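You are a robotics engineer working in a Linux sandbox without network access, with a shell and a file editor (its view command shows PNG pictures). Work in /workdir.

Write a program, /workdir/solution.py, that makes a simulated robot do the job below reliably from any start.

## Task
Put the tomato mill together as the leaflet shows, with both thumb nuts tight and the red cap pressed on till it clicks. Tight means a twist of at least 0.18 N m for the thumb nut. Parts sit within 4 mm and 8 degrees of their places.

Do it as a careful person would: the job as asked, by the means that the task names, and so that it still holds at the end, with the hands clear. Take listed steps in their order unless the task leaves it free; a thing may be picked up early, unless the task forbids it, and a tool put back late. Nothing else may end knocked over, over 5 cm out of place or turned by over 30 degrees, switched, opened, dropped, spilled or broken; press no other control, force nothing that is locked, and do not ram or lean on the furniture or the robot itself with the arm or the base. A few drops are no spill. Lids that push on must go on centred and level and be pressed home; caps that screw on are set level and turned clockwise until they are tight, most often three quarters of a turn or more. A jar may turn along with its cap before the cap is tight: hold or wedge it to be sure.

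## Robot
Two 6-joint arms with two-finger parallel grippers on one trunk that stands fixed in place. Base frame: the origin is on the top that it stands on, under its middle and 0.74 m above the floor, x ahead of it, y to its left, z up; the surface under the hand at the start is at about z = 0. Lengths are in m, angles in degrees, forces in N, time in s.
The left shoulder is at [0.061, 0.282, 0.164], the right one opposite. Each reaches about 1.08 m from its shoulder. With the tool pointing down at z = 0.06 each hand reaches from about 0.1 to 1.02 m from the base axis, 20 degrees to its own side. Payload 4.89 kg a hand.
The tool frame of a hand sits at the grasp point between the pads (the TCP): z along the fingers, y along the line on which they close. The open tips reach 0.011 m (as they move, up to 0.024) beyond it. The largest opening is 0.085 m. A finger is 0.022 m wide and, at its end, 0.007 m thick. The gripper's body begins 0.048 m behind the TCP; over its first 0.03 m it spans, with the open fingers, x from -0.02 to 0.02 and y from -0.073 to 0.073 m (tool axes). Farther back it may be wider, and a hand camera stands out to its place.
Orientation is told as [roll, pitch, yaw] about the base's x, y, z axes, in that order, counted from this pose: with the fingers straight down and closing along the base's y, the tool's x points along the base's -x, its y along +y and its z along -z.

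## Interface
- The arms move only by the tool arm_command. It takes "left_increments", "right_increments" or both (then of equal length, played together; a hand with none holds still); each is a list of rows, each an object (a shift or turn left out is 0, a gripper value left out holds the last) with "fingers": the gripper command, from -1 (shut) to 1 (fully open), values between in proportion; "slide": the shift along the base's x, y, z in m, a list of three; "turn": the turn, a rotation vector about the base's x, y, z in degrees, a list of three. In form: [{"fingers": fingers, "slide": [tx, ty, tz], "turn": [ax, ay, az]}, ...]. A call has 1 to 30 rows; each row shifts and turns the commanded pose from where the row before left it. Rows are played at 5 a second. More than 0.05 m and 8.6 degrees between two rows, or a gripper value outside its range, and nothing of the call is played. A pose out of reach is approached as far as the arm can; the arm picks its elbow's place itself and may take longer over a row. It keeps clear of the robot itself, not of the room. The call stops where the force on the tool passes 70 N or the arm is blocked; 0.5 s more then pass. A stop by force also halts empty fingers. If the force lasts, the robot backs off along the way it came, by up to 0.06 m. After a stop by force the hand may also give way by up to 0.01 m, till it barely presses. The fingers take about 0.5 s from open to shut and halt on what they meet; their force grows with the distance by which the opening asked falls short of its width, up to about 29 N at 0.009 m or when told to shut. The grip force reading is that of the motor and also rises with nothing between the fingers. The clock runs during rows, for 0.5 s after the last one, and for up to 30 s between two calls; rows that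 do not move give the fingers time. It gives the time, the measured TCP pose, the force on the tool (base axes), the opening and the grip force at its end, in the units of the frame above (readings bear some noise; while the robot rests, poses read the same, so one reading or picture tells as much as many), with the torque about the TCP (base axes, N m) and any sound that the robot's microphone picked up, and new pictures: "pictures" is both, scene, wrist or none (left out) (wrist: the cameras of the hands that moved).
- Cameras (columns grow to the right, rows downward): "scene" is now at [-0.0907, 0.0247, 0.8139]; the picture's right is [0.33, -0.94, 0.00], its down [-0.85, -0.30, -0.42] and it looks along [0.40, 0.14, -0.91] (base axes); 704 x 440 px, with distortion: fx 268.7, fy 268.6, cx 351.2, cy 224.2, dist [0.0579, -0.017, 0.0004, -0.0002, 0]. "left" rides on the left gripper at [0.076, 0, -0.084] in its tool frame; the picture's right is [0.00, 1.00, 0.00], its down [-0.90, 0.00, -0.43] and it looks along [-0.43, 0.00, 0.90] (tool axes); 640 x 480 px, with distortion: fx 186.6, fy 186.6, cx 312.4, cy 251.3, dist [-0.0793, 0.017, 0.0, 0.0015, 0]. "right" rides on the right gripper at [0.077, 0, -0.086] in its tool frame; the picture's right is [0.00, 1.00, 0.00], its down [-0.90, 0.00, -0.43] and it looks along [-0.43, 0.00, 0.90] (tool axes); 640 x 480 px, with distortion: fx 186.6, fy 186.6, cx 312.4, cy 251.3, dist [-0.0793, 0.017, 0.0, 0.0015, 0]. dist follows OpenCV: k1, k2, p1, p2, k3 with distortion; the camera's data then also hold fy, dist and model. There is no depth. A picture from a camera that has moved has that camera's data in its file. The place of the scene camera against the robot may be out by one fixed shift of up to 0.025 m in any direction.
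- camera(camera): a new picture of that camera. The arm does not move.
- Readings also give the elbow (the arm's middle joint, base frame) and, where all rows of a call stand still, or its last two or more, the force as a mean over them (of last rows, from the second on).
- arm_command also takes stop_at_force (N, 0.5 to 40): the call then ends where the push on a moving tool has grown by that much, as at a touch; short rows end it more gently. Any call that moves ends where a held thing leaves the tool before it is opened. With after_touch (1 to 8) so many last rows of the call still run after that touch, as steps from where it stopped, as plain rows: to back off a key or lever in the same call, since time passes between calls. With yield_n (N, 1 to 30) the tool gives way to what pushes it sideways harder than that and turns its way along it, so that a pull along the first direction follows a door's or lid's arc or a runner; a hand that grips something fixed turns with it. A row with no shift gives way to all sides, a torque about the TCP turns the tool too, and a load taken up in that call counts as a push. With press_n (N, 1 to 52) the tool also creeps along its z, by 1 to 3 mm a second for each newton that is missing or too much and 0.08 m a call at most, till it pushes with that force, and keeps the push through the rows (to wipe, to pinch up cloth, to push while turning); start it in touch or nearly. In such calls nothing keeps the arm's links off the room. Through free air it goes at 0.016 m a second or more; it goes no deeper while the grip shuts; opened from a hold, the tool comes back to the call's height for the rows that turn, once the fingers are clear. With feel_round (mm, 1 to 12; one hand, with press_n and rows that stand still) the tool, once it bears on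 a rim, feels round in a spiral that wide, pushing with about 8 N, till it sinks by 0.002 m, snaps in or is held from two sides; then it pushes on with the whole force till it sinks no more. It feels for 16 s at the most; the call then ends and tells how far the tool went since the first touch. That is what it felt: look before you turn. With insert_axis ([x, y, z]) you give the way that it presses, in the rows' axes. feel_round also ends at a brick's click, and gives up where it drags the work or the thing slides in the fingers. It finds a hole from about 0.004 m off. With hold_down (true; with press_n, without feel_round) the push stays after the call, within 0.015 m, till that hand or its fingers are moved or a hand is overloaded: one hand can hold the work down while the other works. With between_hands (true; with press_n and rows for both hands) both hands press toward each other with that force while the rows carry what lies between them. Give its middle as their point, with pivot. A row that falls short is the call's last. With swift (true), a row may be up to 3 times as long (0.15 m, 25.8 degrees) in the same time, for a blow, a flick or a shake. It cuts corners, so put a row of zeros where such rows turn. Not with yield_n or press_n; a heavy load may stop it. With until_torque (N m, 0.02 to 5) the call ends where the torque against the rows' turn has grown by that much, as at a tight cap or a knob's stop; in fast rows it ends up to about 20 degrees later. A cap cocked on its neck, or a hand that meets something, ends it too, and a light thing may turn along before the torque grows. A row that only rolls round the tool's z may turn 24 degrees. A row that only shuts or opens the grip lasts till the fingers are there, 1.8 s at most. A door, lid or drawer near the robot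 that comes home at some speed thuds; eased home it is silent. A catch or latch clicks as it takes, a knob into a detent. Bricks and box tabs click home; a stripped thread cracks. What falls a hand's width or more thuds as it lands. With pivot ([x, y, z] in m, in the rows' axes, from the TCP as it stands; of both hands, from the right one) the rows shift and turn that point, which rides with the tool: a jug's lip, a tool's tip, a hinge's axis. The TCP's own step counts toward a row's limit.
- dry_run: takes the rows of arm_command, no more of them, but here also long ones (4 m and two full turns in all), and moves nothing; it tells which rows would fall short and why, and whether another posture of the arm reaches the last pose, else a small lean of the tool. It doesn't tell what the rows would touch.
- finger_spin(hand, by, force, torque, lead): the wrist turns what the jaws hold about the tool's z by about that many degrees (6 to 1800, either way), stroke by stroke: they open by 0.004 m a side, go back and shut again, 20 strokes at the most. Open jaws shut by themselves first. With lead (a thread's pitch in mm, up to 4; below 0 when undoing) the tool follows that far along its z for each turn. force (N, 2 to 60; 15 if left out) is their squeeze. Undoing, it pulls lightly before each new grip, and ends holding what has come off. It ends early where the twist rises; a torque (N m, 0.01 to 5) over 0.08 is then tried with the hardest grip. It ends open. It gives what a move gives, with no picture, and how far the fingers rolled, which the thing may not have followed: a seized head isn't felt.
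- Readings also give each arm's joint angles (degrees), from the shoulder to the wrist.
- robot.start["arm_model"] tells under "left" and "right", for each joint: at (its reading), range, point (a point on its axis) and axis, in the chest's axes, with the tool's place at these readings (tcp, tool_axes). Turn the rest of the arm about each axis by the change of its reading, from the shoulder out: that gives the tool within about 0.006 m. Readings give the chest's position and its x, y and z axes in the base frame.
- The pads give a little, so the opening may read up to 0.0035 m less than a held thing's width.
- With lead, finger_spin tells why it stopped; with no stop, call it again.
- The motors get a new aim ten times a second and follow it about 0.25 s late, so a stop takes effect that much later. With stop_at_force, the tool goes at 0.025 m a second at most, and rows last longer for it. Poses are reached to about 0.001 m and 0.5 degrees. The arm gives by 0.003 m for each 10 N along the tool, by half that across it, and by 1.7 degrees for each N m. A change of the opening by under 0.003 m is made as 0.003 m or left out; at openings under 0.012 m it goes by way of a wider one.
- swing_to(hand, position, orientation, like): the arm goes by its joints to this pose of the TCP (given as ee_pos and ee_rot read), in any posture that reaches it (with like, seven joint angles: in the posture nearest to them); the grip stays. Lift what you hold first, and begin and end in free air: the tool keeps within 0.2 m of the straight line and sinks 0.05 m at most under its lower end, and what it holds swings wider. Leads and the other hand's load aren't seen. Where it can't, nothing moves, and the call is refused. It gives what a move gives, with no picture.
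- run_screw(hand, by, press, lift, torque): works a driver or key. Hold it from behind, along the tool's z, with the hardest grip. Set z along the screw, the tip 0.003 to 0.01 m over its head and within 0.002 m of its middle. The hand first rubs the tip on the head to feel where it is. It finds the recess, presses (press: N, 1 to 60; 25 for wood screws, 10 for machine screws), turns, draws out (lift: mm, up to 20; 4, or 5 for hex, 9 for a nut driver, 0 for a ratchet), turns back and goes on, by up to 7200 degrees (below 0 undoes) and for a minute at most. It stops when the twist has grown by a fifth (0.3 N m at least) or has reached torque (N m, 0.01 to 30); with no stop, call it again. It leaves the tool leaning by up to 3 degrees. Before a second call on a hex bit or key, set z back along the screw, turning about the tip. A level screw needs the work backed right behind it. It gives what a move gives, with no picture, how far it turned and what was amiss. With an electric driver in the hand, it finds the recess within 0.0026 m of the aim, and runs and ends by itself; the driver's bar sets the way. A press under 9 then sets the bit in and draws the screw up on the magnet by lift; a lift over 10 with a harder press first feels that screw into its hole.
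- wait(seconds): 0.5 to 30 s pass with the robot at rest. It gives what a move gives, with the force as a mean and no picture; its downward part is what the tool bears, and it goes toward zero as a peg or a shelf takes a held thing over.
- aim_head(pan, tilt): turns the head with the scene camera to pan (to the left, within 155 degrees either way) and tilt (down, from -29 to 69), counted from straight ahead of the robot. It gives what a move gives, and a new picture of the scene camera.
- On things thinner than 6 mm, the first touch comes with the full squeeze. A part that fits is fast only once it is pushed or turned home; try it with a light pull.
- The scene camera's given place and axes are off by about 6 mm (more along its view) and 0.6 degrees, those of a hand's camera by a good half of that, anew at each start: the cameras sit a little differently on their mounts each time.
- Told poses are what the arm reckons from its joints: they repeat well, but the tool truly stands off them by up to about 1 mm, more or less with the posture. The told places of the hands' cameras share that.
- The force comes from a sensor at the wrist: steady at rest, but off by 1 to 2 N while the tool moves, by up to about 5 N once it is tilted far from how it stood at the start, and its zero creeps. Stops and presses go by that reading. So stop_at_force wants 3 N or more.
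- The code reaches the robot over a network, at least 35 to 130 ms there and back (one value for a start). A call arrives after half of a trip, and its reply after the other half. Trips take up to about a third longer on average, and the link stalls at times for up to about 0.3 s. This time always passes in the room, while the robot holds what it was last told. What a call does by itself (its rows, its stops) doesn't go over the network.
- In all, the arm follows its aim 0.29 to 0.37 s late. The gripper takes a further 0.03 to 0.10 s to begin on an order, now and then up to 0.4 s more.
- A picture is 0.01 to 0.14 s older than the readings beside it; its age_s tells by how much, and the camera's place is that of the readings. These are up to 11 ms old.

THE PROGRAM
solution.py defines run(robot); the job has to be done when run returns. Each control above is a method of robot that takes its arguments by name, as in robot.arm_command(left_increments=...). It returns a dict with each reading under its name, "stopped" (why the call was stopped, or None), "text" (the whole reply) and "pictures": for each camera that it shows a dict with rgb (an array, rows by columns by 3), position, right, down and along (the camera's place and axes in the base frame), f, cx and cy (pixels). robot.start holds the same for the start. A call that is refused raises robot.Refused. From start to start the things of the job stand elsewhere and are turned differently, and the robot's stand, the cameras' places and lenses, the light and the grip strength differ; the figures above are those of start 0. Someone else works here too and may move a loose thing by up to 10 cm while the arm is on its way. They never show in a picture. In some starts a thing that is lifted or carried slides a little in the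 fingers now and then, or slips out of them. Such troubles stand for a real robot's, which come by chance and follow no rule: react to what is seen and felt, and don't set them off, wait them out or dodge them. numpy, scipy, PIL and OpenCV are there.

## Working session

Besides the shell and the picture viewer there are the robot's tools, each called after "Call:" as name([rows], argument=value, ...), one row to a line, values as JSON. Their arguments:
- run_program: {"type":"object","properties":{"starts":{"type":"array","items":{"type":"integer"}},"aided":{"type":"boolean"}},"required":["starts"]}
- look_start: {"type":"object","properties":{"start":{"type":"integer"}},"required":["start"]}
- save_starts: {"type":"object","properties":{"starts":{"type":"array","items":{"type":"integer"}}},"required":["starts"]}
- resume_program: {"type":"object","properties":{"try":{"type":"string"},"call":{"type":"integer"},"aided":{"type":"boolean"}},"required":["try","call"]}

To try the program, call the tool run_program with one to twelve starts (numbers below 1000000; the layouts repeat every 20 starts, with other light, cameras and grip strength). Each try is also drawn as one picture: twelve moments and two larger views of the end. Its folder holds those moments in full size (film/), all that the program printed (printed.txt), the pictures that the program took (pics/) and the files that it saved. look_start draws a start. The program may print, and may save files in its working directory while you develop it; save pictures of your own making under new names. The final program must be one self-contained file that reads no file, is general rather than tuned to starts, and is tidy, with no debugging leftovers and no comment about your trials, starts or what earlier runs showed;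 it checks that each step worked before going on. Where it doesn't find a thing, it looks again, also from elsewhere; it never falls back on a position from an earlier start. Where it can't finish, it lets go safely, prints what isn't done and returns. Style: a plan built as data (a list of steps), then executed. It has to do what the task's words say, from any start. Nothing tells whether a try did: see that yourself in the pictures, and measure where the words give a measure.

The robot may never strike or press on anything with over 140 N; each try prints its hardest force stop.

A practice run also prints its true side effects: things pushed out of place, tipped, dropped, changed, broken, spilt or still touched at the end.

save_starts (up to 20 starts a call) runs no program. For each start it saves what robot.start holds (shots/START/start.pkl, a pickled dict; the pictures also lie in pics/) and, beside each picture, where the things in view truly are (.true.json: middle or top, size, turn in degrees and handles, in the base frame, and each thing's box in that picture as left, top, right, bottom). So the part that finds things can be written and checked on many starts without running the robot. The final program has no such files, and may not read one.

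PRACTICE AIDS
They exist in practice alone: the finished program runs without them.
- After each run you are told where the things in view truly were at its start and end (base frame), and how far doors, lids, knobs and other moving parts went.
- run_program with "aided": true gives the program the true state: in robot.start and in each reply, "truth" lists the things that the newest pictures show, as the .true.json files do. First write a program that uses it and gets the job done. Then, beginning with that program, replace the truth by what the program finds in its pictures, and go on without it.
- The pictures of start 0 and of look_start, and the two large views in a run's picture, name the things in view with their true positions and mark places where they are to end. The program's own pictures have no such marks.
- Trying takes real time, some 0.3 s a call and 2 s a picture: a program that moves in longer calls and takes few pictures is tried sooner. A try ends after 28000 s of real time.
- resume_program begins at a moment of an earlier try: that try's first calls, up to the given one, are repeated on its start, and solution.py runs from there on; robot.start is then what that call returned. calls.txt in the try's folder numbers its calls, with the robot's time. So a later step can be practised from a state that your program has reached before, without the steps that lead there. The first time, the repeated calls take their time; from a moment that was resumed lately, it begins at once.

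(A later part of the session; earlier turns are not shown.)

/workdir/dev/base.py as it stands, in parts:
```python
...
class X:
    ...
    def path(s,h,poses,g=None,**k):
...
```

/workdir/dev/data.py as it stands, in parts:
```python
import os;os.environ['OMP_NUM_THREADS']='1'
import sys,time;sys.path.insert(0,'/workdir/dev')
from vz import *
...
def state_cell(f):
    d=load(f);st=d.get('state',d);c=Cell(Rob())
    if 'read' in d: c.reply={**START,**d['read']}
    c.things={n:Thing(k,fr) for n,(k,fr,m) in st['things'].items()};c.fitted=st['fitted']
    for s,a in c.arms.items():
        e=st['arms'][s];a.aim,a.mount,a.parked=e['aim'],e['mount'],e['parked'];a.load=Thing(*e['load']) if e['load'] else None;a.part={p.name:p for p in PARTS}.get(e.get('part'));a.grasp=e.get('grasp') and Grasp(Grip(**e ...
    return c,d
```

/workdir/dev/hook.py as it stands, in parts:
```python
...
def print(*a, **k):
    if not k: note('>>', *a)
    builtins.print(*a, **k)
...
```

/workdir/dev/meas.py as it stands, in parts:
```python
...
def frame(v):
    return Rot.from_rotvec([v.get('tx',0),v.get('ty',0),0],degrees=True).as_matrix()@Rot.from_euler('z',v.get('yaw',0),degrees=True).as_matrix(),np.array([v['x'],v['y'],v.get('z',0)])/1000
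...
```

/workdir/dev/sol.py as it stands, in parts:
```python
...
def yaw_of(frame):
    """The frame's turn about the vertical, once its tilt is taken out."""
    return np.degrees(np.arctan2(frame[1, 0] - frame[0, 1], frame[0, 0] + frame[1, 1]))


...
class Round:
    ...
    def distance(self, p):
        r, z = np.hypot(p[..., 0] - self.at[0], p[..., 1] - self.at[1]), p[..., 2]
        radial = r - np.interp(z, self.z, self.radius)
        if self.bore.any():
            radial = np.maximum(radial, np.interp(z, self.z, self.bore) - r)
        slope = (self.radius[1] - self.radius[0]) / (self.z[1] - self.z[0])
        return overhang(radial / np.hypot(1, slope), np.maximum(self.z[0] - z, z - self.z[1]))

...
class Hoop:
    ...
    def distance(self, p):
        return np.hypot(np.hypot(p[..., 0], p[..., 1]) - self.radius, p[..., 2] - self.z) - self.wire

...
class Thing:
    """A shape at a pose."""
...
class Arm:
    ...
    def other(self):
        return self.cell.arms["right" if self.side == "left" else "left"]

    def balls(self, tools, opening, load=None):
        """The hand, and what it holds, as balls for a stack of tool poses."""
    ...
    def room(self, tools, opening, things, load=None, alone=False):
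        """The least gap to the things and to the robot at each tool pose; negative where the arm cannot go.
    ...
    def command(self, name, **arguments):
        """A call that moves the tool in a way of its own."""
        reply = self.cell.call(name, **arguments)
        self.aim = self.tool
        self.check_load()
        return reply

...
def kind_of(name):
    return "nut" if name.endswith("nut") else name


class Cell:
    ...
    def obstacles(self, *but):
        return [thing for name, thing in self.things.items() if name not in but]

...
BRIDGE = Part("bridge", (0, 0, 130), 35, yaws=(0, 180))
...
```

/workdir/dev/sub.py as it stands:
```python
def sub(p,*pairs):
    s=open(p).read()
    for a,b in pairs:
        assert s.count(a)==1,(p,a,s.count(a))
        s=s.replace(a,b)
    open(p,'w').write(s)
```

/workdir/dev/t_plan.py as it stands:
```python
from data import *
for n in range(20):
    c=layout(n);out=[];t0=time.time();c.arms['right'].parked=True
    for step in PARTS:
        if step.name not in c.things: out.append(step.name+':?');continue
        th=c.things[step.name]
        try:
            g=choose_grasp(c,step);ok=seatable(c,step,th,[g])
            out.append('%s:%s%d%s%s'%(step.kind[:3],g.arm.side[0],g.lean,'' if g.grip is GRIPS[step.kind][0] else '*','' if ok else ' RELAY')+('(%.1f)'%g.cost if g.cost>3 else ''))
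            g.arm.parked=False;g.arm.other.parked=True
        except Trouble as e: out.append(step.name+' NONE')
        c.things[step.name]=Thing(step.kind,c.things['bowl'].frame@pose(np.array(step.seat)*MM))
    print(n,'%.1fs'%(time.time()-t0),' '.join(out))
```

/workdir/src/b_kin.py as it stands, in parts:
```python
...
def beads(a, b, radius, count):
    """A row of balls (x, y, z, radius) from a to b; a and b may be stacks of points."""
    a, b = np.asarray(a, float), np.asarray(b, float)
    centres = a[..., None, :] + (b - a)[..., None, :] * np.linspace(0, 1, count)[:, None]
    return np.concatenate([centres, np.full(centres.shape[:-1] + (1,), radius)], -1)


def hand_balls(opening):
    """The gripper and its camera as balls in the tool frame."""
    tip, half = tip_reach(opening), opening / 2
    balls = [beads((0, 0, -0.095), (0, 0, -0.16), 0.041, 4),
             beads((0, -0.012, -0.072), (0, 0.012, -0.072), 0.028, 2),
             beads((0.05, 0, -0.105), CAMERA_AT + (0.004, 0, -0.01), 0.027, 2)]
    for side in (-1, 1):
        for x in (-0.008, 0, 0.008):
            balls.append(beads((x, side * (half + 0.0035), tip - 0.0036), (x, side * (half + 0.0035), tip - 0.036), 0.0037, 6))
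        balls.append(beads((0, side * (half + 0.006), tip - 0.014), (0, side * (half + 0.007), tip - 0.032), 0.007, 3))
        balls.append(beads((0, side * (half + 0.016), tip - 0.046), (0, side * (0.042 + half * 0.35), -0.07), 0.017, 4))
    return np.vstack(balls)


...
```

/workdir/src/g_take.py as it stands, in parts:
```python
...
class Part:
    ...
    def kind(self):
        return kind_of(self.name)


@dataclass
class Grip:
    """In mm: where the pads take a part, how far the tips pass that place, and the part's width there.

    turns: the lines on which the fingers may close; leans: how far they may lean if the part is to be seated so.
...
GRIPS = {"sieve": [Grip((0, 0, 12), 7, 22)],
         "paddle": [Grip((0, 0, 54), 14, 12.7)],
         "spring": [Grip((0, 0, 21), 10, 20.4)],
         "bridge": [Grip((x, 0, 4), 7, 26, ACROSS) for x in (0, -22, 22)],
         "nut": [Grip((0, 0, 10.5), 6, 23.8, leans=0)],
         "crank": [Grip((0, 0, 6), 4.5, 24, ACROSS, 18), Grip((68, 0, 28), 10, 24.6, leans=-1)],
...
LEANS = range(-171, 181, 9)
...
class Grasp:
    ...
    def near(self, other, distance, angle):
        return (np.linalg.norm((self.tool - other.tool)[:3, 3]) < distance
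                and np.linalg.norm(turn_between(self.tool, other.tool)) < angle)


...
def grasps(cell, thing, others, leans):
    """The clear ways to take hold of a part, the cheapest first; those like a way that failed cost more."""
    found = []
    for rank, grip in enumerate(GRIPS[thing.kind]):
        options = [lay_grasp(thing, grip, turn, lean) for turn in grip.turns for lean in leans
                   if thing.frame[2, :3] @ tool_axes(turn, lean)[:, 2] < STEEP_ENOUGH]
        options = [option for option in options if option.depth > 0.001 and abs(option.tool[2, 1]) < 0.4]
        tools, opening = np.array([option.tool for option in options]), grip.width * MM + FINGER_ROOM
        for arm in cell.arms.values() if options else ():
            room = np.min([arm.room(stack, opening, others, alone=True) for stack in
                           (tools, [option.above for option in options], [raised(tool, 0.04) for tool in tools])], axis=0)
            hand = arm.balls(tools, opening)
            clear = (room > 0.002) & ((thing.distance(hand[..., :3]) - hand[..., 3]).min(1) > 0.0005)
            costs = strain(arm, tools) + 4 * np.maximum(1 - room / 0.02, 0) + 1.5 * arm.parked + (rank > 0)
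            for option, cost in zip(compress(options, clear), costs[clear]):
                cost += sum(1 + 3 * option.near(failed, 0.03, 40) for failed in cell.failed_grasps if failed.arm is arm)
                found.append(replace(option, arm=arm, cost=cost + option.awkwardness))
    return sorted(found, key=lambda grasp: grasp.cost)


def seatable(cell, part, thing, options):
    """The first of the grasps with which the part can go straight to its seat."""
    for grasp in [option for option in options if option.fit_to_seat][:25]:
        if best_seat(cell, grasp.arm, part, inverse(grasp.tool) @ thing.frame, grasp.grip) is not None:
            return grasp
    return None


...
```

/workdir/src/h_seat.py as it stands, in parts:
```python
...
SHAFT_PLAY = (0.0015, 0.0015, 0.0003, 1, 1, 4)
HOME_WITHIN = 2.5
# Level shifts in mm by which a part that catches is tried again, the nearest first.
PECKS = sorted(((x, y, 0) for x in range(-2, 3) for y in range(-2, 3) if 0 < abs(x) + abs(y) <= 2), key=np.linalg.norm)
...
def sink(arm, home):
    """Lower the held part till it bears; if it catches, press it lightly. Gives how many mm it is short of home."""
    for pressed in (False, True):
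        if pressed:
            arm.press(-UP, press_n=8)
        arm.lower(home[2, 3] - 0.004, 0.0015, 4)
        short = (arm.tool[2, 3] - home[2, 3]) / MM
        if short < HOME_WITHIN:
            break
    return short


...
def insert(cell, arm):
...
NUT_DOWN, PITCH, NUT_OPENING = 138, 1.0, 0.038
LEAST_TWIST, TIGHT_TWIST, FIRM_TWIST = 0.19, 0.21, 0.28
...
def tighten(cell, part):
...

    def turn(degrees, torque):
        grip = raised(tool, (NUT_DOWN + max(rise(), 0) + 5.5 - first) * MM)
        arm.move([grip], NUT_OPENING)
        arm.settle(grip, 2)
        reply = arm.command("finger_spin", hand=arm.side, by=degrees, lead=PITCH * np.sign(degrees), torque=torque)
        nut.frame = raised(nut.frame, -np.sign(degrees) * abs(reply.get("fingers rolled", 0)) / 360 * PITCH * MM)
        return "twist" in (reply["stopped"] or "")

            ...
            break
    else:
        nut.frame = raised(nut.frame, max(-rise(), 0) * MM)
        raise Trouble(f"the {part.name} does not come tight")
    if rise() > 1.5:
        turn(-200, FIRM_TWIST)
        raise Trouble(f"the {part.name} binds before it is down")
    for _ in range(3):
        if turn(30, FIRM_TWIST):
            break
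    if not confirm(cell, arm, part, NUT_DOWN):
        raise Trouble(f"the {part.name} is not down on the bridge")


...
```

```bash
cd /workdir; cp -r src bak/src_031; cat > /tmp/e.py <<'E'
import sys; sys.path.insert(0,'/workdir/dev')
from sub import sub
sub('src/b_kin.py',
('''(0, side * (0.042 + half * 0.35), -0.07), 0.017, 4))
''','''(0, side * (0.042 + half * 0.35), -0.07), 0.017, 4))
        balls.append(beads(*[(x, side * (0.046 + half * 0.35), -0.067) for x in (-0.008, 0.008)], 0.013, 2))
'''))
sub('src/g_take.py',
('''    found = []
    for rank, grip in enumerate(GRIPS[thing.kind]):''','''    found, holders = [], [other for other in others if other.kind == f"{thing.kind} holder"]
    others = [other for other in others if other not in holders]
    for rank, grip in enumerate(GRIPS[thing.kind]):'''),
('''            clear = (room > 0.002) & ((thing.distance(hand[..., :3]) - hand[..., 3]).min(1) > 0.0005)
''','''            snug = np.min([(near.distance(hand[..., :3]) - hand[..., 3]).min(1) for near in (thing, *holders)], axis=0)
            clear = (room > 0.002) & (snug > 0.0005)
'''),
('for x in (0, -22, 22)]','for x in (0, -22, 22, -35, 35)]'),
('1.5 * arm.parked + (rank > 0)','1.5 * arm.parked + (rank + 1) // 2'))
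sub('src/h_seat.py',
('''HOME_WITHIN = 2.5
''',''),
('''        if short < HOME_WITHIN:
            break''','''        if short < arm.part.home_within:
            break'''),
('''        if short < HOME_WITHIN:
            return True''','''        if short < arm.part.home_within:
            return True'''),
('def turn(degrees, torque):','def turn(degrees, torque, squeeze=15):'),
('''        reply = arm.command("finger_spin", hand=arm.side, by=degrees, lead=PITCH * np.sign(degrees), torque=torque)
''','''        reply = arm.command("finger_spin", hand=arm.side, by=degrees, lead=PITCH * np.sign(degrees), torque=torque, force=squeeze)
'''),
('if turn(30, FIRM_TWIST):','if turn(30, FIRM_TWIST, squeeze=30):'))
sub('src/g_take.py',
('''        return kind_of(self.name)
''','''        return kind_of(self.name)

    @property
    def home_within(self):
        """How many mm short of its seat it may bear and still be past all that could catch it."""
        return np.clip(self.entry / 4, 2.5, 4)
'''))
E
python3 /tmp/e.py; dev/build.sh; cd dev; cat > t_121.py <<'E'
from data import *
for n in (97,101,114):
    f=f'/workdir/runs/031_start121/st{n:04d}.pkl';c,d=state_cell(f)
    if 'bridge' not in c.things: c.things['bridge']=Thing(*d['last']['bridge'])
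    th=c.things['bridge'];print(n,np.round(th.frame[:3,3]*1000,1),round(yaw_of(th.frame),1))
    for g in grasps(c,th,c.obstacles('bridge'),LEANS)[:5]:
        print('   ',g.arm.side,g.grip.at,g.turn,g.lean,'cost %.1f'%g.cost,'room %.1f'%(1000*g.arm.room([g.tool],0.046,c.obstacles('bridge','bridge holder'),alone=True)[0]),bool(seatable(c,BRIDGE,th,[g])))
E
python3 t_121.py; python3 t_plan.py
```

```text
97 [ 347.5 -132.9    4.2] 4.2
101 [ 346.7 -130.4   11.4] 3.8
    left (22, 0, 4) 0 -18 cost 3.0 room 23.9 True
    left (35, 0, 4) 0 -9 cost 3.0 room 24.7 True
    left (22, 0, 4) 180 18 cost 3.4 room 23.9 True
    left (35, 0, 4) 180 9 cost 3.5 room 24.7 True
    left (22, 0, 4) 0 -27 cost 3.5 room 34.5 True
114 [ 346.6 -130.1   12.6] 3.9
    left (35, 0, 4) 0 -9 cost 3.0 room 24.0 True
    left (22, 0, 4) 0 -18 cost 3.1 room 23.1 True
    left (35, 0, 4) 180 9 cost 3.5 room 24.0 True
    left (22, 0, 4) 180 18 cost 3.5 room 23.1 True
    left (22, 0, 4) 0 -27 cost 3.5 room 33.8 True
0 5.2s sie:r0 pad:r0 spr:r9 bri:r0 nut:r0 nut:r0 cra:l0 cap:l18
1 5.1s sie:l18 pad:l-9 spr:l0 bri:l-9*(3.0) nut:l0 nut:l0 cra:l0 cap:l0
2 5.0s sie:l-9 pad:l0 spr:l0 bri:l0* nut:l0 nut:l0 cra:r0 cap:r0
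3 4.7s sie:r0 pad:r0 spr:r9 bri:r0* nut:r0 nut:l0 cra:l0 cap:l0
4 4.9s sie:r9 pad:r18 spr:r0 bri:r0 nut:l0 nut:l0 cra:l18 cap:l0
5 4.9s sie:r0 pad:r18 spr:r0 bri:r0* nut:r0 nut:r0 cra:r0 cap:r0
6 4.9s sie:r0 pad:r0 spr:r9 bri:r0* nut:r0 nut:r0 cra:l18(5.3) cap:l0
7 5.1s sie:l0 pad:l-9 spr:l9 bri:l0* nut:l0 nut:l0 cra:l0 cap:l0
8 4.6s sie:r0 pad:l9 spr:l-9 bri:l0 nut:l0 nut:l0 cra:l0 cap:l0
9 4.2s sie:r0 pad:r27 spr:r0 bri:r0* nut:r0 nut:r0 cra:l0 cap:l27
10 4.8s sie:l0 pad:l-9 spr:l-9 bri:l-9* nut:l0 nut:l0 cra:l0 cap:l0
11 4.6s sie:r0 pad:r27 spr:l0 bri:l0 nut:l0 nut:l0 cra:l18 cap:l18
12 5.2s sie:r0 pad:r-9 spr:r0 bri:r0 nut:r0 nut:r0 cra:l0 cap:l0
13 5.0s sie:r0 pad:r9 spr:r0 bri:r0 nut:r0 nut:l0 cra:l9* RELAY cap:l0
14 5.2s sie:r0 pad:r0 spr:r0 bri:r0 nut:r0 nut:r0 cra:l0* RELAY cap:r0
15 5.1s sie:l-9 pad:l-9 spr:l0 bri:l0 nut:l18 RELAY nut:l0 cra:l0 cap:l0
16 4.5s sie:r9 pad:r-9 spr:r0 bri:r18*(3.0) nut:r0 nut:r0 cra:l0 cap:l0
17 5.0s sie:l0 pad:l9 spr:l18 bri:l0 nut:l0 nut:l0 cra:l0 cap:l0
18 5.2s sie:l-9 pad:l0 spr:l0 bri:l9* nut:l0 nut:l0 cra:l0 cap:l0
19 4.9s sie:l-9 pad:l9 spr:l0 bri:l0 nut:l0 nut:l0 cra:l18* RELAY cap:l0
```

```bash
cd /workdir; ls; wc -l src/*; cat dev/build.sh dev/mk.sh; cat src/a_head.py src/i_plan.py
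```

```text
bak
dev
pics
runs
shots
solution.py
src
start0
v
   83 src/a_head.py
   87 src/b_kin.py
  219 src/c_shapes.py
  213 src/d_view.py
  259 src/d_zfind.py
  235 src/e_arm.py
  227 src/f_cell.py
  261 src/g_take.py
  208 src/h_seat.py
  102 src/i_plan.py
 1894 total
#!/bin/bash
cd /workdir && cat src/[a-z]_*.py > ${1:-dev/sol.py}
#!/bin/bash
# dev build: sources + hooks (+ optional extra file)
cd /workdir && dev/build.sh && cat dev/sol.py dev/hook.py $1 > solution.py && python3 -c "import ast;ast.parse(open('solution.py').read())"
import heapq
from contextlib import suppress
from dataclasses import dataclass, replace
from functools import cached_property
from itertools import compress, cycle, islice, product
from typing import Callable

import cv2
import numpy as np
from scipy.ndimage import gaussian_filter1d
from scipy.spatial.transform import Rotation

UP = np.array([0.0, 0.0, 1.0])
FINGERS_DOWN = np.diag([-1.0, 1.0, -1.0])


class Trouble(Exception):
    """Something did not go as meant; the step may be tried again."""


class NoWay(Trouble):
    """An arm has no clear way to where it should go, and has stayed where it was."""


def unit(v):
    return v / (np.linalg.norm(v, axis=-1, keepdims=True) + 1e-12)


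def wrap(degrees):
    return (degrees + 180.0) % 360.0 - 180.0


def spin(axis, degrees):
    return Rotation.from_rotvec(np.asarray(axis, float) * degrees, degrees=True).as_matrix()


def pose(position=(0, 0, 0), axes=np.eye(3)):
    frame = np.eye(4)
    frame[:3, :3], frame[:3, 3] = axes, position
    return frame


def shifted(frame, by):
    return pose(frame[:3, 3] + by, frame[:3, :3])


def raised(frame, by):
    return shifted(frame, UP * by)


def carry(frame, points):
    """Points given in a frame, in the frame's parent."""
    return np.asarray(points) @ frame[:3, :3].T + frame[:3, 3]


def inverse(frame):
    return np.linalg.inv(frame)


def turn_between(a, b):
    """Rotation vector in degrees, base axes, from frame a to frame b."""
    return Rotation.from_matrix(b[:3, :3] @ a[:3, :3].T).as_rotvec(degrees=True)


def yaw_of(frame):
    """The frame's turn about the vertical, once its tilt is taken out."""
    return np.degrees(np.arctan2(frame[1, 0] - frame[0, 1], frame[0, 0] + frame[1, 1]))


def tilt_of(frame):
    return np.degrees(np.arccos(np.clip(frame[2, 2], -1, 1)))


def tool_axes(yaw, lean=0.0):
    """Fingers down, the camera looking toward yaw; a lean tips the wrist back, to the camera's side."""
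    return spin(UP, yaw) @ spin((0, 1, 0), -lean) @ FINGERS_DOWN


def straight(a, b, step=0.04, angle=8.0):
    """Poses along the straight way from a to b, one for each row."""
    slide, turn = b[:3, 3] - a[:3, 3], turn_between(a, b)
    rows = max(1, int(np.ceil(max(np.linalg.norm(slide) / step, np.linalg.norm(turn) / angle))))
    return [pose(a[:3, 3] + slide * t, spin(turn, t) @ a[:3, :3]) for t in np.arange(1, rows + 1) / rows]


# ---------------------------------------------------------------- the plan

SIEVE = Part("sieve", (0, 0, 70), 9)
PADDLE = Part("paddle", (0, 0, 74.5), 14.5, yaws=(0,))
SPRING = Part("spring", (0, 0, 97.5), 67.5, guide=143, reversible=True)
BRIDGE = Part("bridge", (0, 0, 130), 35, yaws=(0, 180))
FIRST_NUT = Part("first nut", (102, 0, 144), 10)
SECOND_NUT = Part("second nut", (-102, 0, 144), 10)
CRANK = Part("crank", (0, 0, 143.2), 22, yaws=(0,), guide=155)
CAP = Part("cap", (0, 0, 156), 9, clear=198, guide=162)
PARTS = (SIEVE, PADDLE, SPRING, BRIDGE, FIRST_NUT, SECOND_NUT, CRANK, CAP)


def look_over_table(cell, parts):
    cell.survey([part.name for part in parts])


def stand_clear(cell, parts):
    """Take the hands away, after a last look at the parts that show."""
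    views = cell.look_round(cell.things["bowl"].middle)
    astray = [part.name for part in parts if not on_seat(cell, part, views, cell.height(part.name))]
    for arm in cell.arms.values():
        arm.park()
    if astray:
        raise Trouble("not seen in place: " + ", ".join(astray))


@dataclass
class Step:
    words: str
    action: Callable
    subject: object
    tries: int = 8


PLAN = [Step("look over the table", look_over_table, PARTS, 3),
        Step("lay the sieve plate in the bowl", seat_part, SIEVE),
        Step("stand the paddle in the sieve plate", seat_part, PADDLE),
        Step("put the spring over the shaft", seat_part, SPRING),
        Step("lay the bridge over the shaft and the studs", seat_part, BRIDGE),
        Step("put the first thumb nut on its stud", seat_part, FIRST_NUT),
        Step("tighten the first thumb nut", tighten, FIRST_NUT, 3),
        Step("put the second thumb nut on its stud", seat_part, SECOND_NUT),
        Step("tighten the second thumb nut", tighten, SECOND_NUT, 3),
        Step("put the crank on the shaft", seat_part, CRANK),
        Step("put the cap on the shaft", seat_part, CAP),
        Step("press the cap till it clicks", press_home, CAP, 3),
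        Step("look the mill over and stand clear", stand_clear, (BRIDGE, FIRST_NUT, SECOND_NUT, CRANK, CAP), 1)]


def recover(cell):
    """Get the hands empty and up in the clear, and the mill in sight."""
    for arm in cell.arms.values():
        if arm.load:
            arm.slide(UP * 0.03, 0.01)
        elif not arm.parked and arm.aim[2, 3] < 0.22:
            arm.fingers(min(arm.read("opening") + 0.012, WIDEST))
            withdraw(arm)
    if cell.mill_in_doubt:
        cell.locate_mill(cell.look_round(cell.things["bowl"].middle))
    for arm in cell.arms.values():
        if arm.load:
            set_down(cell, arm)


def carry_out(cell, step):
    """Do a step, trying again after trouble. True once it is done."""
    cell.failed_grasps = []
    for attempt in range(step.tries):
        try:
            if attempt:
                recover(cell)
            step.action(cell, step.subject)
            return True
        except Trouble as trouble:
            print(f"Trouble in '{step.words}': {trouble}.")
    return False


def let_go_safely(cell):
    """Leave the hands empty and clear; a part with no free place is lowered onto what lies under it."""
    with suppress(Trouble):
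        recover(cell)
    for arm in cell.arms.values():
        with suppress(Trouble):
            if arm.load:
                arm.lower(0.02, 0.004, 3)
                let_go(cell, arm)
            if not arm.parked:
                withdraw(arm)


def run(robot):
    cell = Cell(robot)
    for number, step in enumerate(PLAN):
        if not carry_out(cell, step):
            let_go_safely(cell)
            print("Not done: " + "; ".join(left.words for left in PLAN[number:]) + ".")
            return
    print("The tomato mill is put together.")
```

```bash
cd /workdir; cat src/f_cell.py src/g_take.py
```

```text
# ---------------------------------------------------------------- knowing where things are

# Places high above the table from which a hand looks, as (x, y, yaw) for the left arm; each sweep takes the next set.
SWEEPS = (((0.42, 0.3, 0), (0.38, 0.02, 0), (0.3, -0.28, -60)),
          ((0.4, 0.55, 40), (0.48, 0.25, -90), (0.28, 0.05, -140), (0.45, -0.2, -20)),
          ((0.35, 0.45, -60), (0.5, 0.4, 60), (0.32, 0.1, 30), (0.35, -0.15, -120)))
SURE = 0.55
BOWL_TO_SILL = 0.41


def remount(views, mount):
    for view in views:
        view.set_mount(mount)
    return views


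def fit_mount(views, bowl):
    """The bowl's pose and the camera's mount that go best with the views: first from where each alone shows the bowl."""
    slopes, places = [], []
    for view in remount(views, np.eye(4)):
        frame = bowl.frame
        for reach in (0.027, 0.007):
            frames = [raised(frame, z) for z in np.linspace(-reach, reach, 13)]
            frame = best_poses([view], "bowl", frames, lattice(reach, reach / 18).reshape(-1, 3), 1, 250)[0]
        slopes.append(np.c_[np.eye(3, 2), -view.told[:3, :3]])
        places.append(frame[:3, 3])
    x, y, *shift = np.linalg.lstsq(np.vstack(slopes), np.concatenate(places), rcond=None)[0]
    bowl, mount = Thing("bowl", pose((x, y, 0), bowl.frame[:3, :3])), pose(shift)
    for radii in ((4, 3, 2, 1.5), (3, 2, 1.5, 1.5), (2, 1.5)):
        bowl, change = fit(remount(views, mount), bowl, (0.02, 0.02, 0, 0, 0, 5), radii=radii, mount=(0.005,) * 3 + (0.6,) * 3)
        mount = mount @ change
    bowl.merit = merit(remount(views, mount), bowl, [])
    return bowl, mount


def kind_of(name):
    return "nut" if name.endswith("nut") else name


class Cell:
    """The robot, and where it believes the things to be."""

    def __init__(self, robot):
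        self.robot, self.reply = robot, robot.start
        self.things, self.last_seen, self.fitted, self.failed_grasps = {}, {}, [], []
        self.mill_in_doubt, self.heard = False, ""
        self.arms = {side: Arm(self, side) for side in ("left", "right")}
        self.sweeps = {arm: cycle(SWEEPS) for arm in self.arms.values()}

    def call(self, name, **arguments):
        try:
            reply = getattr(self.robot, name)(**arguments)
        except self.robot.Refused as refusal:
            raise Trouble(f"{name} was refused: {refusal}")
        if "left_ee_pos" in reply:
            self.reply = reply
        self.heard += str(reply.get("heard", ""))
        return reply

    def by_readiness(self):
        """The arms, the one that is out first."""
        return sorted(self.arms.values(), key=lambda arm: arm.parked)

    def lose(self, name):
        """Give up knowing where a thing is, but for a hint where to look."""
        if name in self.things:
            self.last_seen[name] = self.things.pop(name)

    def height(self, name):
        """How high a thing's origin lies in the bowl's frame, in mm."""
        return (self.things[name].frame - self.things["bowl"].frame)[2, 3] / MM

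    def far_edge(self):
        """How far ahead an arm may reach: the window sill lies beyond."""
        return self.things["bowl"].frame[0, 3] + BOWL_TO_SILL if "bowl" in self.things else np.inf

    def table(self):
        """The middle and the reach of the region in which things are looked for."""
        return (self.things["bowl"].frame[:2, 3] + (0.02, 0), (0.35, 0.62)) if "bowl" in self.things else ((0.35, 0), 0.7)

    def obstacles(self, *but):
        return [thing for name, thing in self.things.items() if name not in but]

    def pictures(self, arm, tools):
        """A view from each of the tool poses that the arm has a clear way to."""
        views = []
        for tool in tools:
            with suppress(NoWay):
                arm.go(tool, None if arm.load else WIDEST)
                views.append(arm.look())
        return views

    def sweep(self, arm):
        sign = arm.linkage.sign
        return self.pictures(arm, [pose((x, sign * y, 0.31), tool_axes(sign * yaw)) for x, y, yaw in next(self.sweeps[arm])])

    def look_round(self, place, lowest=0.25):
        """Views of a place from several sides, each from the lowest clear height, if possible with nothing in between."""
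        def hidden(tool):
            line = np.linspace(carry(tool, CAMERA_AT), place, 40)[:-4]
            return any(thing.distance(line).min() < 0.004 for thing in self.obstacles())

        views = []
        for arm in self.by_readiness():
            tools = []
            for side in (-100, 0, 100):
                turned = [tool_axes(arm.linkage.bearing(place) + side + turn) for turn in (0, -30, 30)]
                stack = [pose(place * (1, 1, 0) + UP * z + axes[:, 0] * 0.03, axes)
                         for z in np.arange(lowest, 0.265, 0.03) for axes in turned]
                tools += sorted(compress(stack, arm.room(stack, WIDEST, self.obstacles(), alone=True) > 0.008), key=hidden)[:1]
            views += self.pictures(arm, tools)
            if len(views) > 1:
                break
        return views

    def spot(self, views, name, least=0.0):
        """Look for a thing in the views, unless it is known, and note its pose."""
        found = name not in self.things and find(views, kind_of(name), self.obstacles(), *self.table())
        if found and found.merit > least:
            self.things[name] = found
        return self.things.get(name)

    def calibrate(self, arm):
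        """Find how a hand's camera truly sits, from three sides of the empty bowl."""
        bowl, tools = self.things["bowl"], []
        for yaw, height in ((-130, 0.2), (-40, 0.26), (50, 0.2)):
            axes = tool_axes(arm.linkage.sign * yaw)
            tools.append(pose(bowl.frame[:3, 3] + UP * height - axes[:, 0] * 0.03, axes))
        views = self.pictures(arm, tools)
        bowl, mount = fit_mount(views, bowl) if len(views) > 1 else (None, None)
        if not bowl or bowl.merit < 0.74:
            self.lose("bowl")
            raise Trouble("the pictures of the bowl do not agree")
        self.things["bowl"], arm.mount = bowl, mount
        return views

    def survey(self, names):
        """Look over the table with each hand, and note the bowl, the leaflet, the holders and the named parts."""
        for arm in self.arms.values():
            if not arm.parked:
                arm.slide(UP * max(0.34 - arm.aim[2, 3], 0))
        views = []
        for arm in (self.arms["right"], self.arms["left"]):
            high = self.sweep(arm)
            for name in ("bowl", "leaflet"):
                if not self.spot(high, name):
                    raise Trouble(f"the {name} is not to be seen")
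            close = self.calibrate(arm)
            views += remount(close + high, arm.mount)
        self.things["leaflet"] = find(views, "leaflet", self.obstacles("leaflet"), *self.table()) or self.things["leaflet"]
        for least in (SURE, 0.0):
            for name in sorted(names, key=lambda name: -SHAPES[kind_of(name)].extent):
                self.spot(views, name, least)
                self.add_bridge_holder()
        self.spot(views, "paddle holder")

    def add_bridge_holder(self):
        """A bridge that lies off the table has its holder under it."""
        bridge = self.things.get("bridge")
        if bridge and bridge.lowest > 0.006:
            self.things["bridge holder"] = Thing("bridge holder", raised(bridge.frame, -bridge.frame[2, 3]))

    def recheck(self, views, name):
        """The thing's pose from close views: where it was, or else somewhere near."""
        thing = self.things[name]
        found = home_in(views, thing, self.obstacles(name), LOOKS[thing.kind].spread)
        if found.merit < SURE and as_laid_out(thing):
            other = find(views, thing.kind, self.obstacles(name), thing.middle, 0.15)
            found = other if other and other.merit > found.merit + 0.03 else found
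        if found.merit < (0.36 if as_laid_out(thing) else 0.22):
            self.lose(name)
            raise Trouble(f"the {name} is not where it was")
        self.things[name] = found
        return found

    def likely_places(self, views, looks):
        """Where on the table or in the mill the views show a patch like a part's, the likeliest place first."""
        found = patches(views, looks, self.obstacles(), *self.table(), ON_TABLE)
        if looks.compact:
            found += patches(views, looks, self.obstacles(), self.things["bowl"].middle, 0.12, IN_MILL)
        return [place for _, place in sorted(found, key=lambda patch: -patch[0])]

    def sightings(self, name):
        """What might be a lost part: looked for round its last place, then all over the table, and each time from close by."""
        kind, last, views, tried = kind_of(name), self.last_seen.get(name), [], []
        extent = SHAPES[kind].extent
        for arm in (None, *self.by_readiness()):
            if arm:
                views += self.sweep(arm)
            elif last:
                views = self.look_round(last.middle)
                if views and not LOOKS[kind].compact:
                    yield home_in(views, last, self.obstacles(), play_of(last))
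            fresh = [place for place in self.likely_places(views, LOOKS[kind])
                     if all(np.linalg.norm(place - old) > extent for old in tried)]
            for place in fresh[:2]:
                tried.append(place)
                yield find_fallen(self.look_round(place, min(place[2] + extent + 0.03, 0.25)), kind, self.obstacles(), place)

    def search(self, name):
        """Find a lost part, however it lies."""
        best = None
        for found in filter(None, self.sightings(name)):
            if found.merit > (best.merit if best else 0.28) and not any(map(found.overlaps, self.obstacles())):
                best = found
                if best.merit > 0.35:
                    break
        if not best:
            raise Trouble(f"the {name} is not to be found")
        self.things[name] = best

    def locate_mill(self, views):
        """Fit the bowl anew; the parts in it go along."""
        before = self.things["bowl"]
        bowl = views and home_in(views, before, self.obstacles("bowl"), (0.004, 0.004, 0.001, 0, 0, 3))
        if bowl and bowl.merit < SURE:
            bowl = find(views, "bowl", self.obstacles("bowl", *self.fitted), before.middle, 0.25)
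        self.mill_in_doubt = not bowl or bowl.merit < SURE
        if self.mill_in_doubt:
            raise Trouble("the bowl is not where it was")
        if abs(wrap(yaw_of(bowl.frame) - yaw_of(before.frame))) > 90:
            bowl.frame = bowl.frame @ pose(axes=spin(UP, 180))
        for name in self.fitted:
            self.things[name].frame = bowl.frame @ inverse(before.frame) @ self.things[name].frame
        self.things["bowl"] = bowl


# ---------------------------------------------------------------- taking hold of a part

@dataclass
class Part:
    """A part and its seat in the bowl's frame, in mm.

    entry: from how far over its seat it may touch; clear: the height at which it passes over the mill;
    yaws: the turns in which it fits; guide: the height at which it meets the paddle's shaft, if that guides it;
    reversible: it fits with either end up.
    """
    name: str
    seat: tuple
    entry: float
    clear: float = 180
    yaws: tuple = range(0, 360, 15)
    guide: float = None
    reversible: bool = False

    @property
    def kind(self):
        return kind_of(self.name)

    @property
    def home_within(self):
        """How many mm short of its seat it may bear and still be past all that could catch it."""
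        return np.clip(self.entry / 4, 2.5, 4)


@dataclass
class Grip:
    """In mm: where the pads take a part, how far the tips pass that place, and the part's width there.

    turns: the lines on which the fingers may close; leans: how far they may lean if the part is to be seated so.
    """
    at: tuple
    depth: float
    width: float
    turns: range = range(0, 360, 15)
    leans: float = 27


ACROSS = range(0, 360, 180)
GRIPS = {"sieve": [Grip((0, 0, 12), 7, 22)],
         "paddle": [Grip((0, 0, 54), 14, 12.7)],
         "spring": [Grip((0, 0, 21), 10, 20.4)],
         "bridge": [Grip((x, 0, 4), 7, 26, ACROSS) for x in (0, -22, 22, -35, 35)],
         "nut": [Grip((0, 0, 10.5), 6, 23.8, leans=0)],
         "crank": [Grip((0, 0, 6), 4.5, 24, ACROSS, 18), Grip((68, 0, 28), 10, 24.6, leans=-1)],
         "cap": [Grip((0, 0, 8), 5.5, 21.6)]}
LEANS = range(-171, 181, 9)
LEAST_LEAN, MOST_LEAN, PUT_DOWN_TILTS = -63, 36, (18, 90, 180)
FINGER_ROOM, STEEP_ENOUGH = 0.02, -np.cos(np.radians(65))
RETREAT = pose((0, 0, -0.05))


@dataclass
class Grasp:
    """A way to take a part: the tool's pose at the part, and the pose from which it comes in.

    turn and lean are told against the part; depth is how far the tips pass the grip's place.
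    """
    grip: Grip
    turn: float
    lean: float
    tool: np.ndarray
    above: np.ndarray
    depth: float
    fallen: bool
    arm: Arm = None
    cost: float = 0.0

    @property
    def fit_to_seat(self):
        return not self.fallen and abs(self.lean) <= self.grip.leans

    @property
    def tilt(self):
        """The least tilt with which the part can be put down from this grasp."""
        return max(self.lean - MOST_LEAN, LEAST_LEAN - self.lean, 0)

    @property
    def awkwardness(self):
        slant = tilt_of(self.tool @ pose(axes=FINGERS_DOWN))
        return np.hypot(self.lean, slant) / 17 + self.tilt / 12 + 3 * np.searchsorted(PUT_DOWN_TILTS, self.tilt)

    def near(self, other, distance, angle):
        return (np.linalg.norm((self.tool - other.tool)[:3, 3]) < distance
                and np.linalg.norm(turn_between(self.tool, other.tool)) < angle)


def lay_grasp(thing, grip, turn, lean):
    """The grasp as deep as the grip asks, but with the tips' lowest corner off the table."""
    pads = thing.frame @ pose(np.multiply(grip.at, MM), tool_axes(turn, lean))
    along, slant, fallen = pads[:3, 2], np.degrees(np.arcsin(-pads[2, 0])), not as_laid_out(thing)
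    pads = shifted(pads, pads[:3, 0] * -0.006 * np.clip((slant + (lean if abs(lean) < 90 else slant)) / 54, -1, 1))
    corners = carry(pads, [(x, y * (grip.width * MM / 2 + 0.017), 0) for x in (-0.011, 0.011) for y in (-1, 1)])
    depth, floor = grip.depth * MM, thing.lowest + 0.002 if fallen and thing.lowest > 0.006 else 0.0015
    if not fallen:
        depth = (carry(inverse(thing.frame), corners)[:, 2].min() - grip.at[2] * MM + depth) / np.cos(np.radians(lean))
    depth = min(depth, (corners[:, 2].min() - floor) / max(-along[2], 0.1))
    tool = shifted(pads, along * (depth - tip_reach(grip.width * MM)))
    cloud = carry(inverse(pads), carry(thing.frame, thing.shape.cloud))
    nearest = cloud[np.abs(cloud[:, 0]) < 0.04, 2].min()
    back = max(depth + 0.024 - nearest, (0.08 - tool[2, 3]) / max(-along[2], 0.6))
    return Grasp(grip, turn, lean, tool, shifted(tool, -along * back), depth, fallen)


def strain(arm, tools):
    """A price for turning the wrist far from its middle."""
    return np.array([abs(wrap(yaw_of(tool @ pose(axes=FINGERS_DOWN)) - arm.linkage.bearing(tool[:3, 3]))) for tool in tools]) / 180


def best_seat(cell, arm, part, held, grip):
    """The roomiest tool pose that seats the part, held so; None if there is none."""
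    bowl = cell.things["bowl"].frame
    tools = np.array([bowl @ pose(np.multiply(part.seat, MM), spin(UP, yaw)) @ inverse(held) for yaw in part.yaws])
    tools = tools[strain(arm, tools) < 0.86]
    if not len(tools):
        return None
    room = np.min([arm.room([raised(tool, rise) for tool in tools], grip.width * MM + 0.012, cell.obstacles(part.name), alone=True)
                   for rise in (0, 0.1)], axis=0)
    best = np.argmin(strain(arm, tools) + 2 * np.maximum(1 - room / 0.01, 0) + 9 * (room < 0.0005))
    return tools[best] if room[best] >= 0.0005 else None


def grasps(cell, thing, others, leans):
    """The clear ways to take hold of a part, the cheapest first; those like a way that failed cost more."""
    found, holders = [], [other for other in others if other.kind == f"{thing.kind} holder"]
    others = [other for other in others if other not in holders]
    for rank, grip in enumerate(GRIPS[thing.kind]):
        options = [lay_grasp(thing, grip, turn, lean) for turn in grip.turns for lean in leans
                   if thing.frame[2, :3] @ tool_axes(turn, lean)[:, 2] < STEEP_ENOUGH]
        options = [option for option in options if option.depth > 0.001 and abs(option.tool[2, 1]) < 0.4]
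        tools, opening = np.array([option.tool for option in options]), grip.width * MM + FINGER_ROOM
        for arm in cell.arms.values() if options else ():
            room = np.min([arm.room(stack, opening, others, alone=True) for stack in
                           (tools, [option.above for option in options], [raised(tool, 0.04) for tool in tools])], axis=0)
            hand = arm.balls(tools, opening)
            snug = np.min([(near.distance(hand[..., :3]) - hand[..., 3]).min(1) for near in (thing, *holders)], axis=0)
            clear = (room > 0.002) & (snug > 0.0005)
            costs = strain(arm, tools) + 4 * np.maximum(1 - room / 0.02, 0) + 1.5 * arm.parked + (rank + 1) // 2
            for option, cost in zip(compress(options, clear), costs[clear]):
                cost += sum(1 + 3 * option.near(failed, 0.03, 40) for failed in cell.failed_grasps if failed.arm is arm)
                found.append(replace(option, arm=arm, cost=cost + option.awkwardness))
    return sorted(found, key=lambda grasp: grasp.cost)


def seatable(cell, part, thing, options):
    """The first of the grasps with which the part can go straight to its seat."""
    for grasp in [option for option in options if option.fit_to_seat][:25]:
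        if best_seat(cell, grasp.arm, part, inverse(grasp.tool) @ thing.frame, grasp.grip) is not None:
            return grasp
    return None


def choose_grasp(cell, part):
    thing = cell.things[part.name]
    lies = [thing, thing.upended()] if part.reversible and not as_laid_out(thing) else [thing]
    thing, options = min(((lie, grasps(cell, lie, cell.obstacles(part.name), LEANS)) for lie in lies),
                         key=lambda choice: choice[1][0].cost if choice[1] else np.inf)
    if not options:
        cell.lose(part.name)
        raise Trouble(f"no hand can take the {part.name}")
    cell.things[part.name] = thing
    direct = seatable(cell, part, thing, options)
    return direct if direct and direct.cost < options[0].cost + 6 else options[0]


def approach(cell, part):
    """Bring an open hand over the part and look at it closely. Gives the grasp that fits what it sees."""
    for _ in range(4):
        planned = choose_grasp(cell, part)
        cell.failed_grasps.append(planned)
        planned.arm.go(planned.above, planned.grip.width * MM + FINGER_ROOM)
        thing = cell.recheck([planned.arm.look()], part.name)
        grasp = replace(lay_grasp(thing, planned.grip, planned.turn, planned.lean), arm=planned.arm)
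        if grasp.near(planned, 0.008, 8):
            return grasp
        cell.failed_grasps.pop()
    raise Trouble(f"the {part.name} does not keep still")


def pick(cell, part):
    """Take the part up. Gives the arm that holds it."""
    grasp = approach(cell, part)
    arm, thing = grasp.arm, cell.things[part.name]
    arm.settle(grasp.above, 1)
    cell.lose(part.name)
    if not arm.slide((grasp.tool - arm.tool)[:3, 3], 0.005, stop_at_force=5):
        raise Trouble(f"the fingers met something at the {part.name}")
    arm.settle(grasp.tool, 1)
    arm.fingers(0)
    if not -0.004 < arm.read("opening") - grasp.grip.width * MM < 0.002:
        raise Trouble(f"the {part.name} is not between the fingers")
    held = inverse(arm.tool) @ thing.frame
    off_centre = carry(held, np.multiply(grasp.grip.at, MM))[1]
    arm.load, arm.part, arm.grasp = Thing(thing.kind, shifted(held, (0, -off_centre, 0))), part, grasp
    cell.failed_grasps.pop()
    if not arm.slide(UP * 0.04, 0.015):
        raise Trouble(f"the {part.name} did not come up")
    return arm


def let_go(cell, arm):
    cell.things[arm.part.name] = arm.held
    arm.load = None
    arm.fingers(arm.grasp.grip.width * MM + 0.012)


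def promising(cell, part, thing):
    """Whether a part that lies so can be seated with the next grasp, or else be turned a quarter further upright."""
    if as_laid_out(thing):
        return seatable(cell, part, thing, grasps(cell, thing, cell.obstacles(), (0,)))
    return any(grasp.tilt < tilt_of(thing.frame) - 80 for grasp in grasps(cell, thing, cell.obstacles(), LEANS)[:1])


def ways_to_put_down(cell, arm):
    """Tool poses that put the held part on a free patch of the table, the most upright first, each with the part's tilt."""
    part, grasp = arm.part, arm.grasp
    places = np.array([(x, y, 0) for x in np.arange(0.2, 0.56, 0.04) for y in np.arange(-0.4, 0.41, 0.04)])
    free = np.min([thing.distance(places + UP * z, 1) for thing in cell.obstacles() for z in (0.01, 0.12)], axis=0)
    price = np.linalg.norm(places - arm.tool[:3, 3], axis=1) * 0.1 - np.minimum(free - arm.load.shape.extent, 0.08)
    upright = min(LOOKS[part.kind].stances, key=lambda lie: lie[2, 3])
    for tilt, place in product((0, *PUT_DOWN_TILTS), places[np.argsort(price)][:60]):
        lie = resting(part.kind, np.copysign(tilt, grasp.lean), grasp.turn) if tilt else upright
        frames = np.array([pose(place, spin(UP, yaw)) for yaw in range(0, 360, 30)])
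        tools = frames @ lie @ inverse(arm.load.frame)
        room = np.minimum(arm.room(tools, WIDEST, cell.obstacles(), arm.load), arm.room(tools @ RETREAT, WIDEST, cell.obstacles()))
        clear = (room >= 0.012) & (tools[:, 2, 2] < STEEP_ENOUGH)
        for k in np.argsort(strain(arm, tools)):
            if clear[k] and promising(cell, part, Thing(part.kind, frames[k] @ (lie if tilt > 45 else upright))):
                yield tools[k], tilt


def set_down(cell, arm):
    """Put the held part on the table for a better grasp. If it may not stand as meant, it has to be looked for anew."""
    for tool, tilt in islice(ways_to_put_down(cell, arm), 40):
        with suppress(NoWay):
            arm.go(raised(tool, 0.03))
            arm.slide(-UP * 0.05, 0.002, stop_at_force=3)
            touched_early = arm.tool[2, 3] > tool[2, 3] + 0.003
            let_go(cell, arm)
            arm.play([arm.aim @ RETREAT])
            if tilt or touched_early or arm.grasp.fallen:
                cell.lose(arm.part.name)
            return
    raise Trouble(f"there is no free place for the {arm.part.name}")


def fetch(cell, part):
    """Get the part into a hand, held so that it can go to its seat. Gives that arm."""
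    for _ in range(5):
        if part.name not in cell.things:
            cell.search(part.name)
        arm = pick(cell, part)
        if arm.grasp.fit_to_seat and best_seat(cell, arm, part, arm.load.frame, arm.grasp.grip) is not None:
            return arm
        set_down(cell, arm)
    raise Trouble(f"the {part.name} cannot be taken the right way")
```

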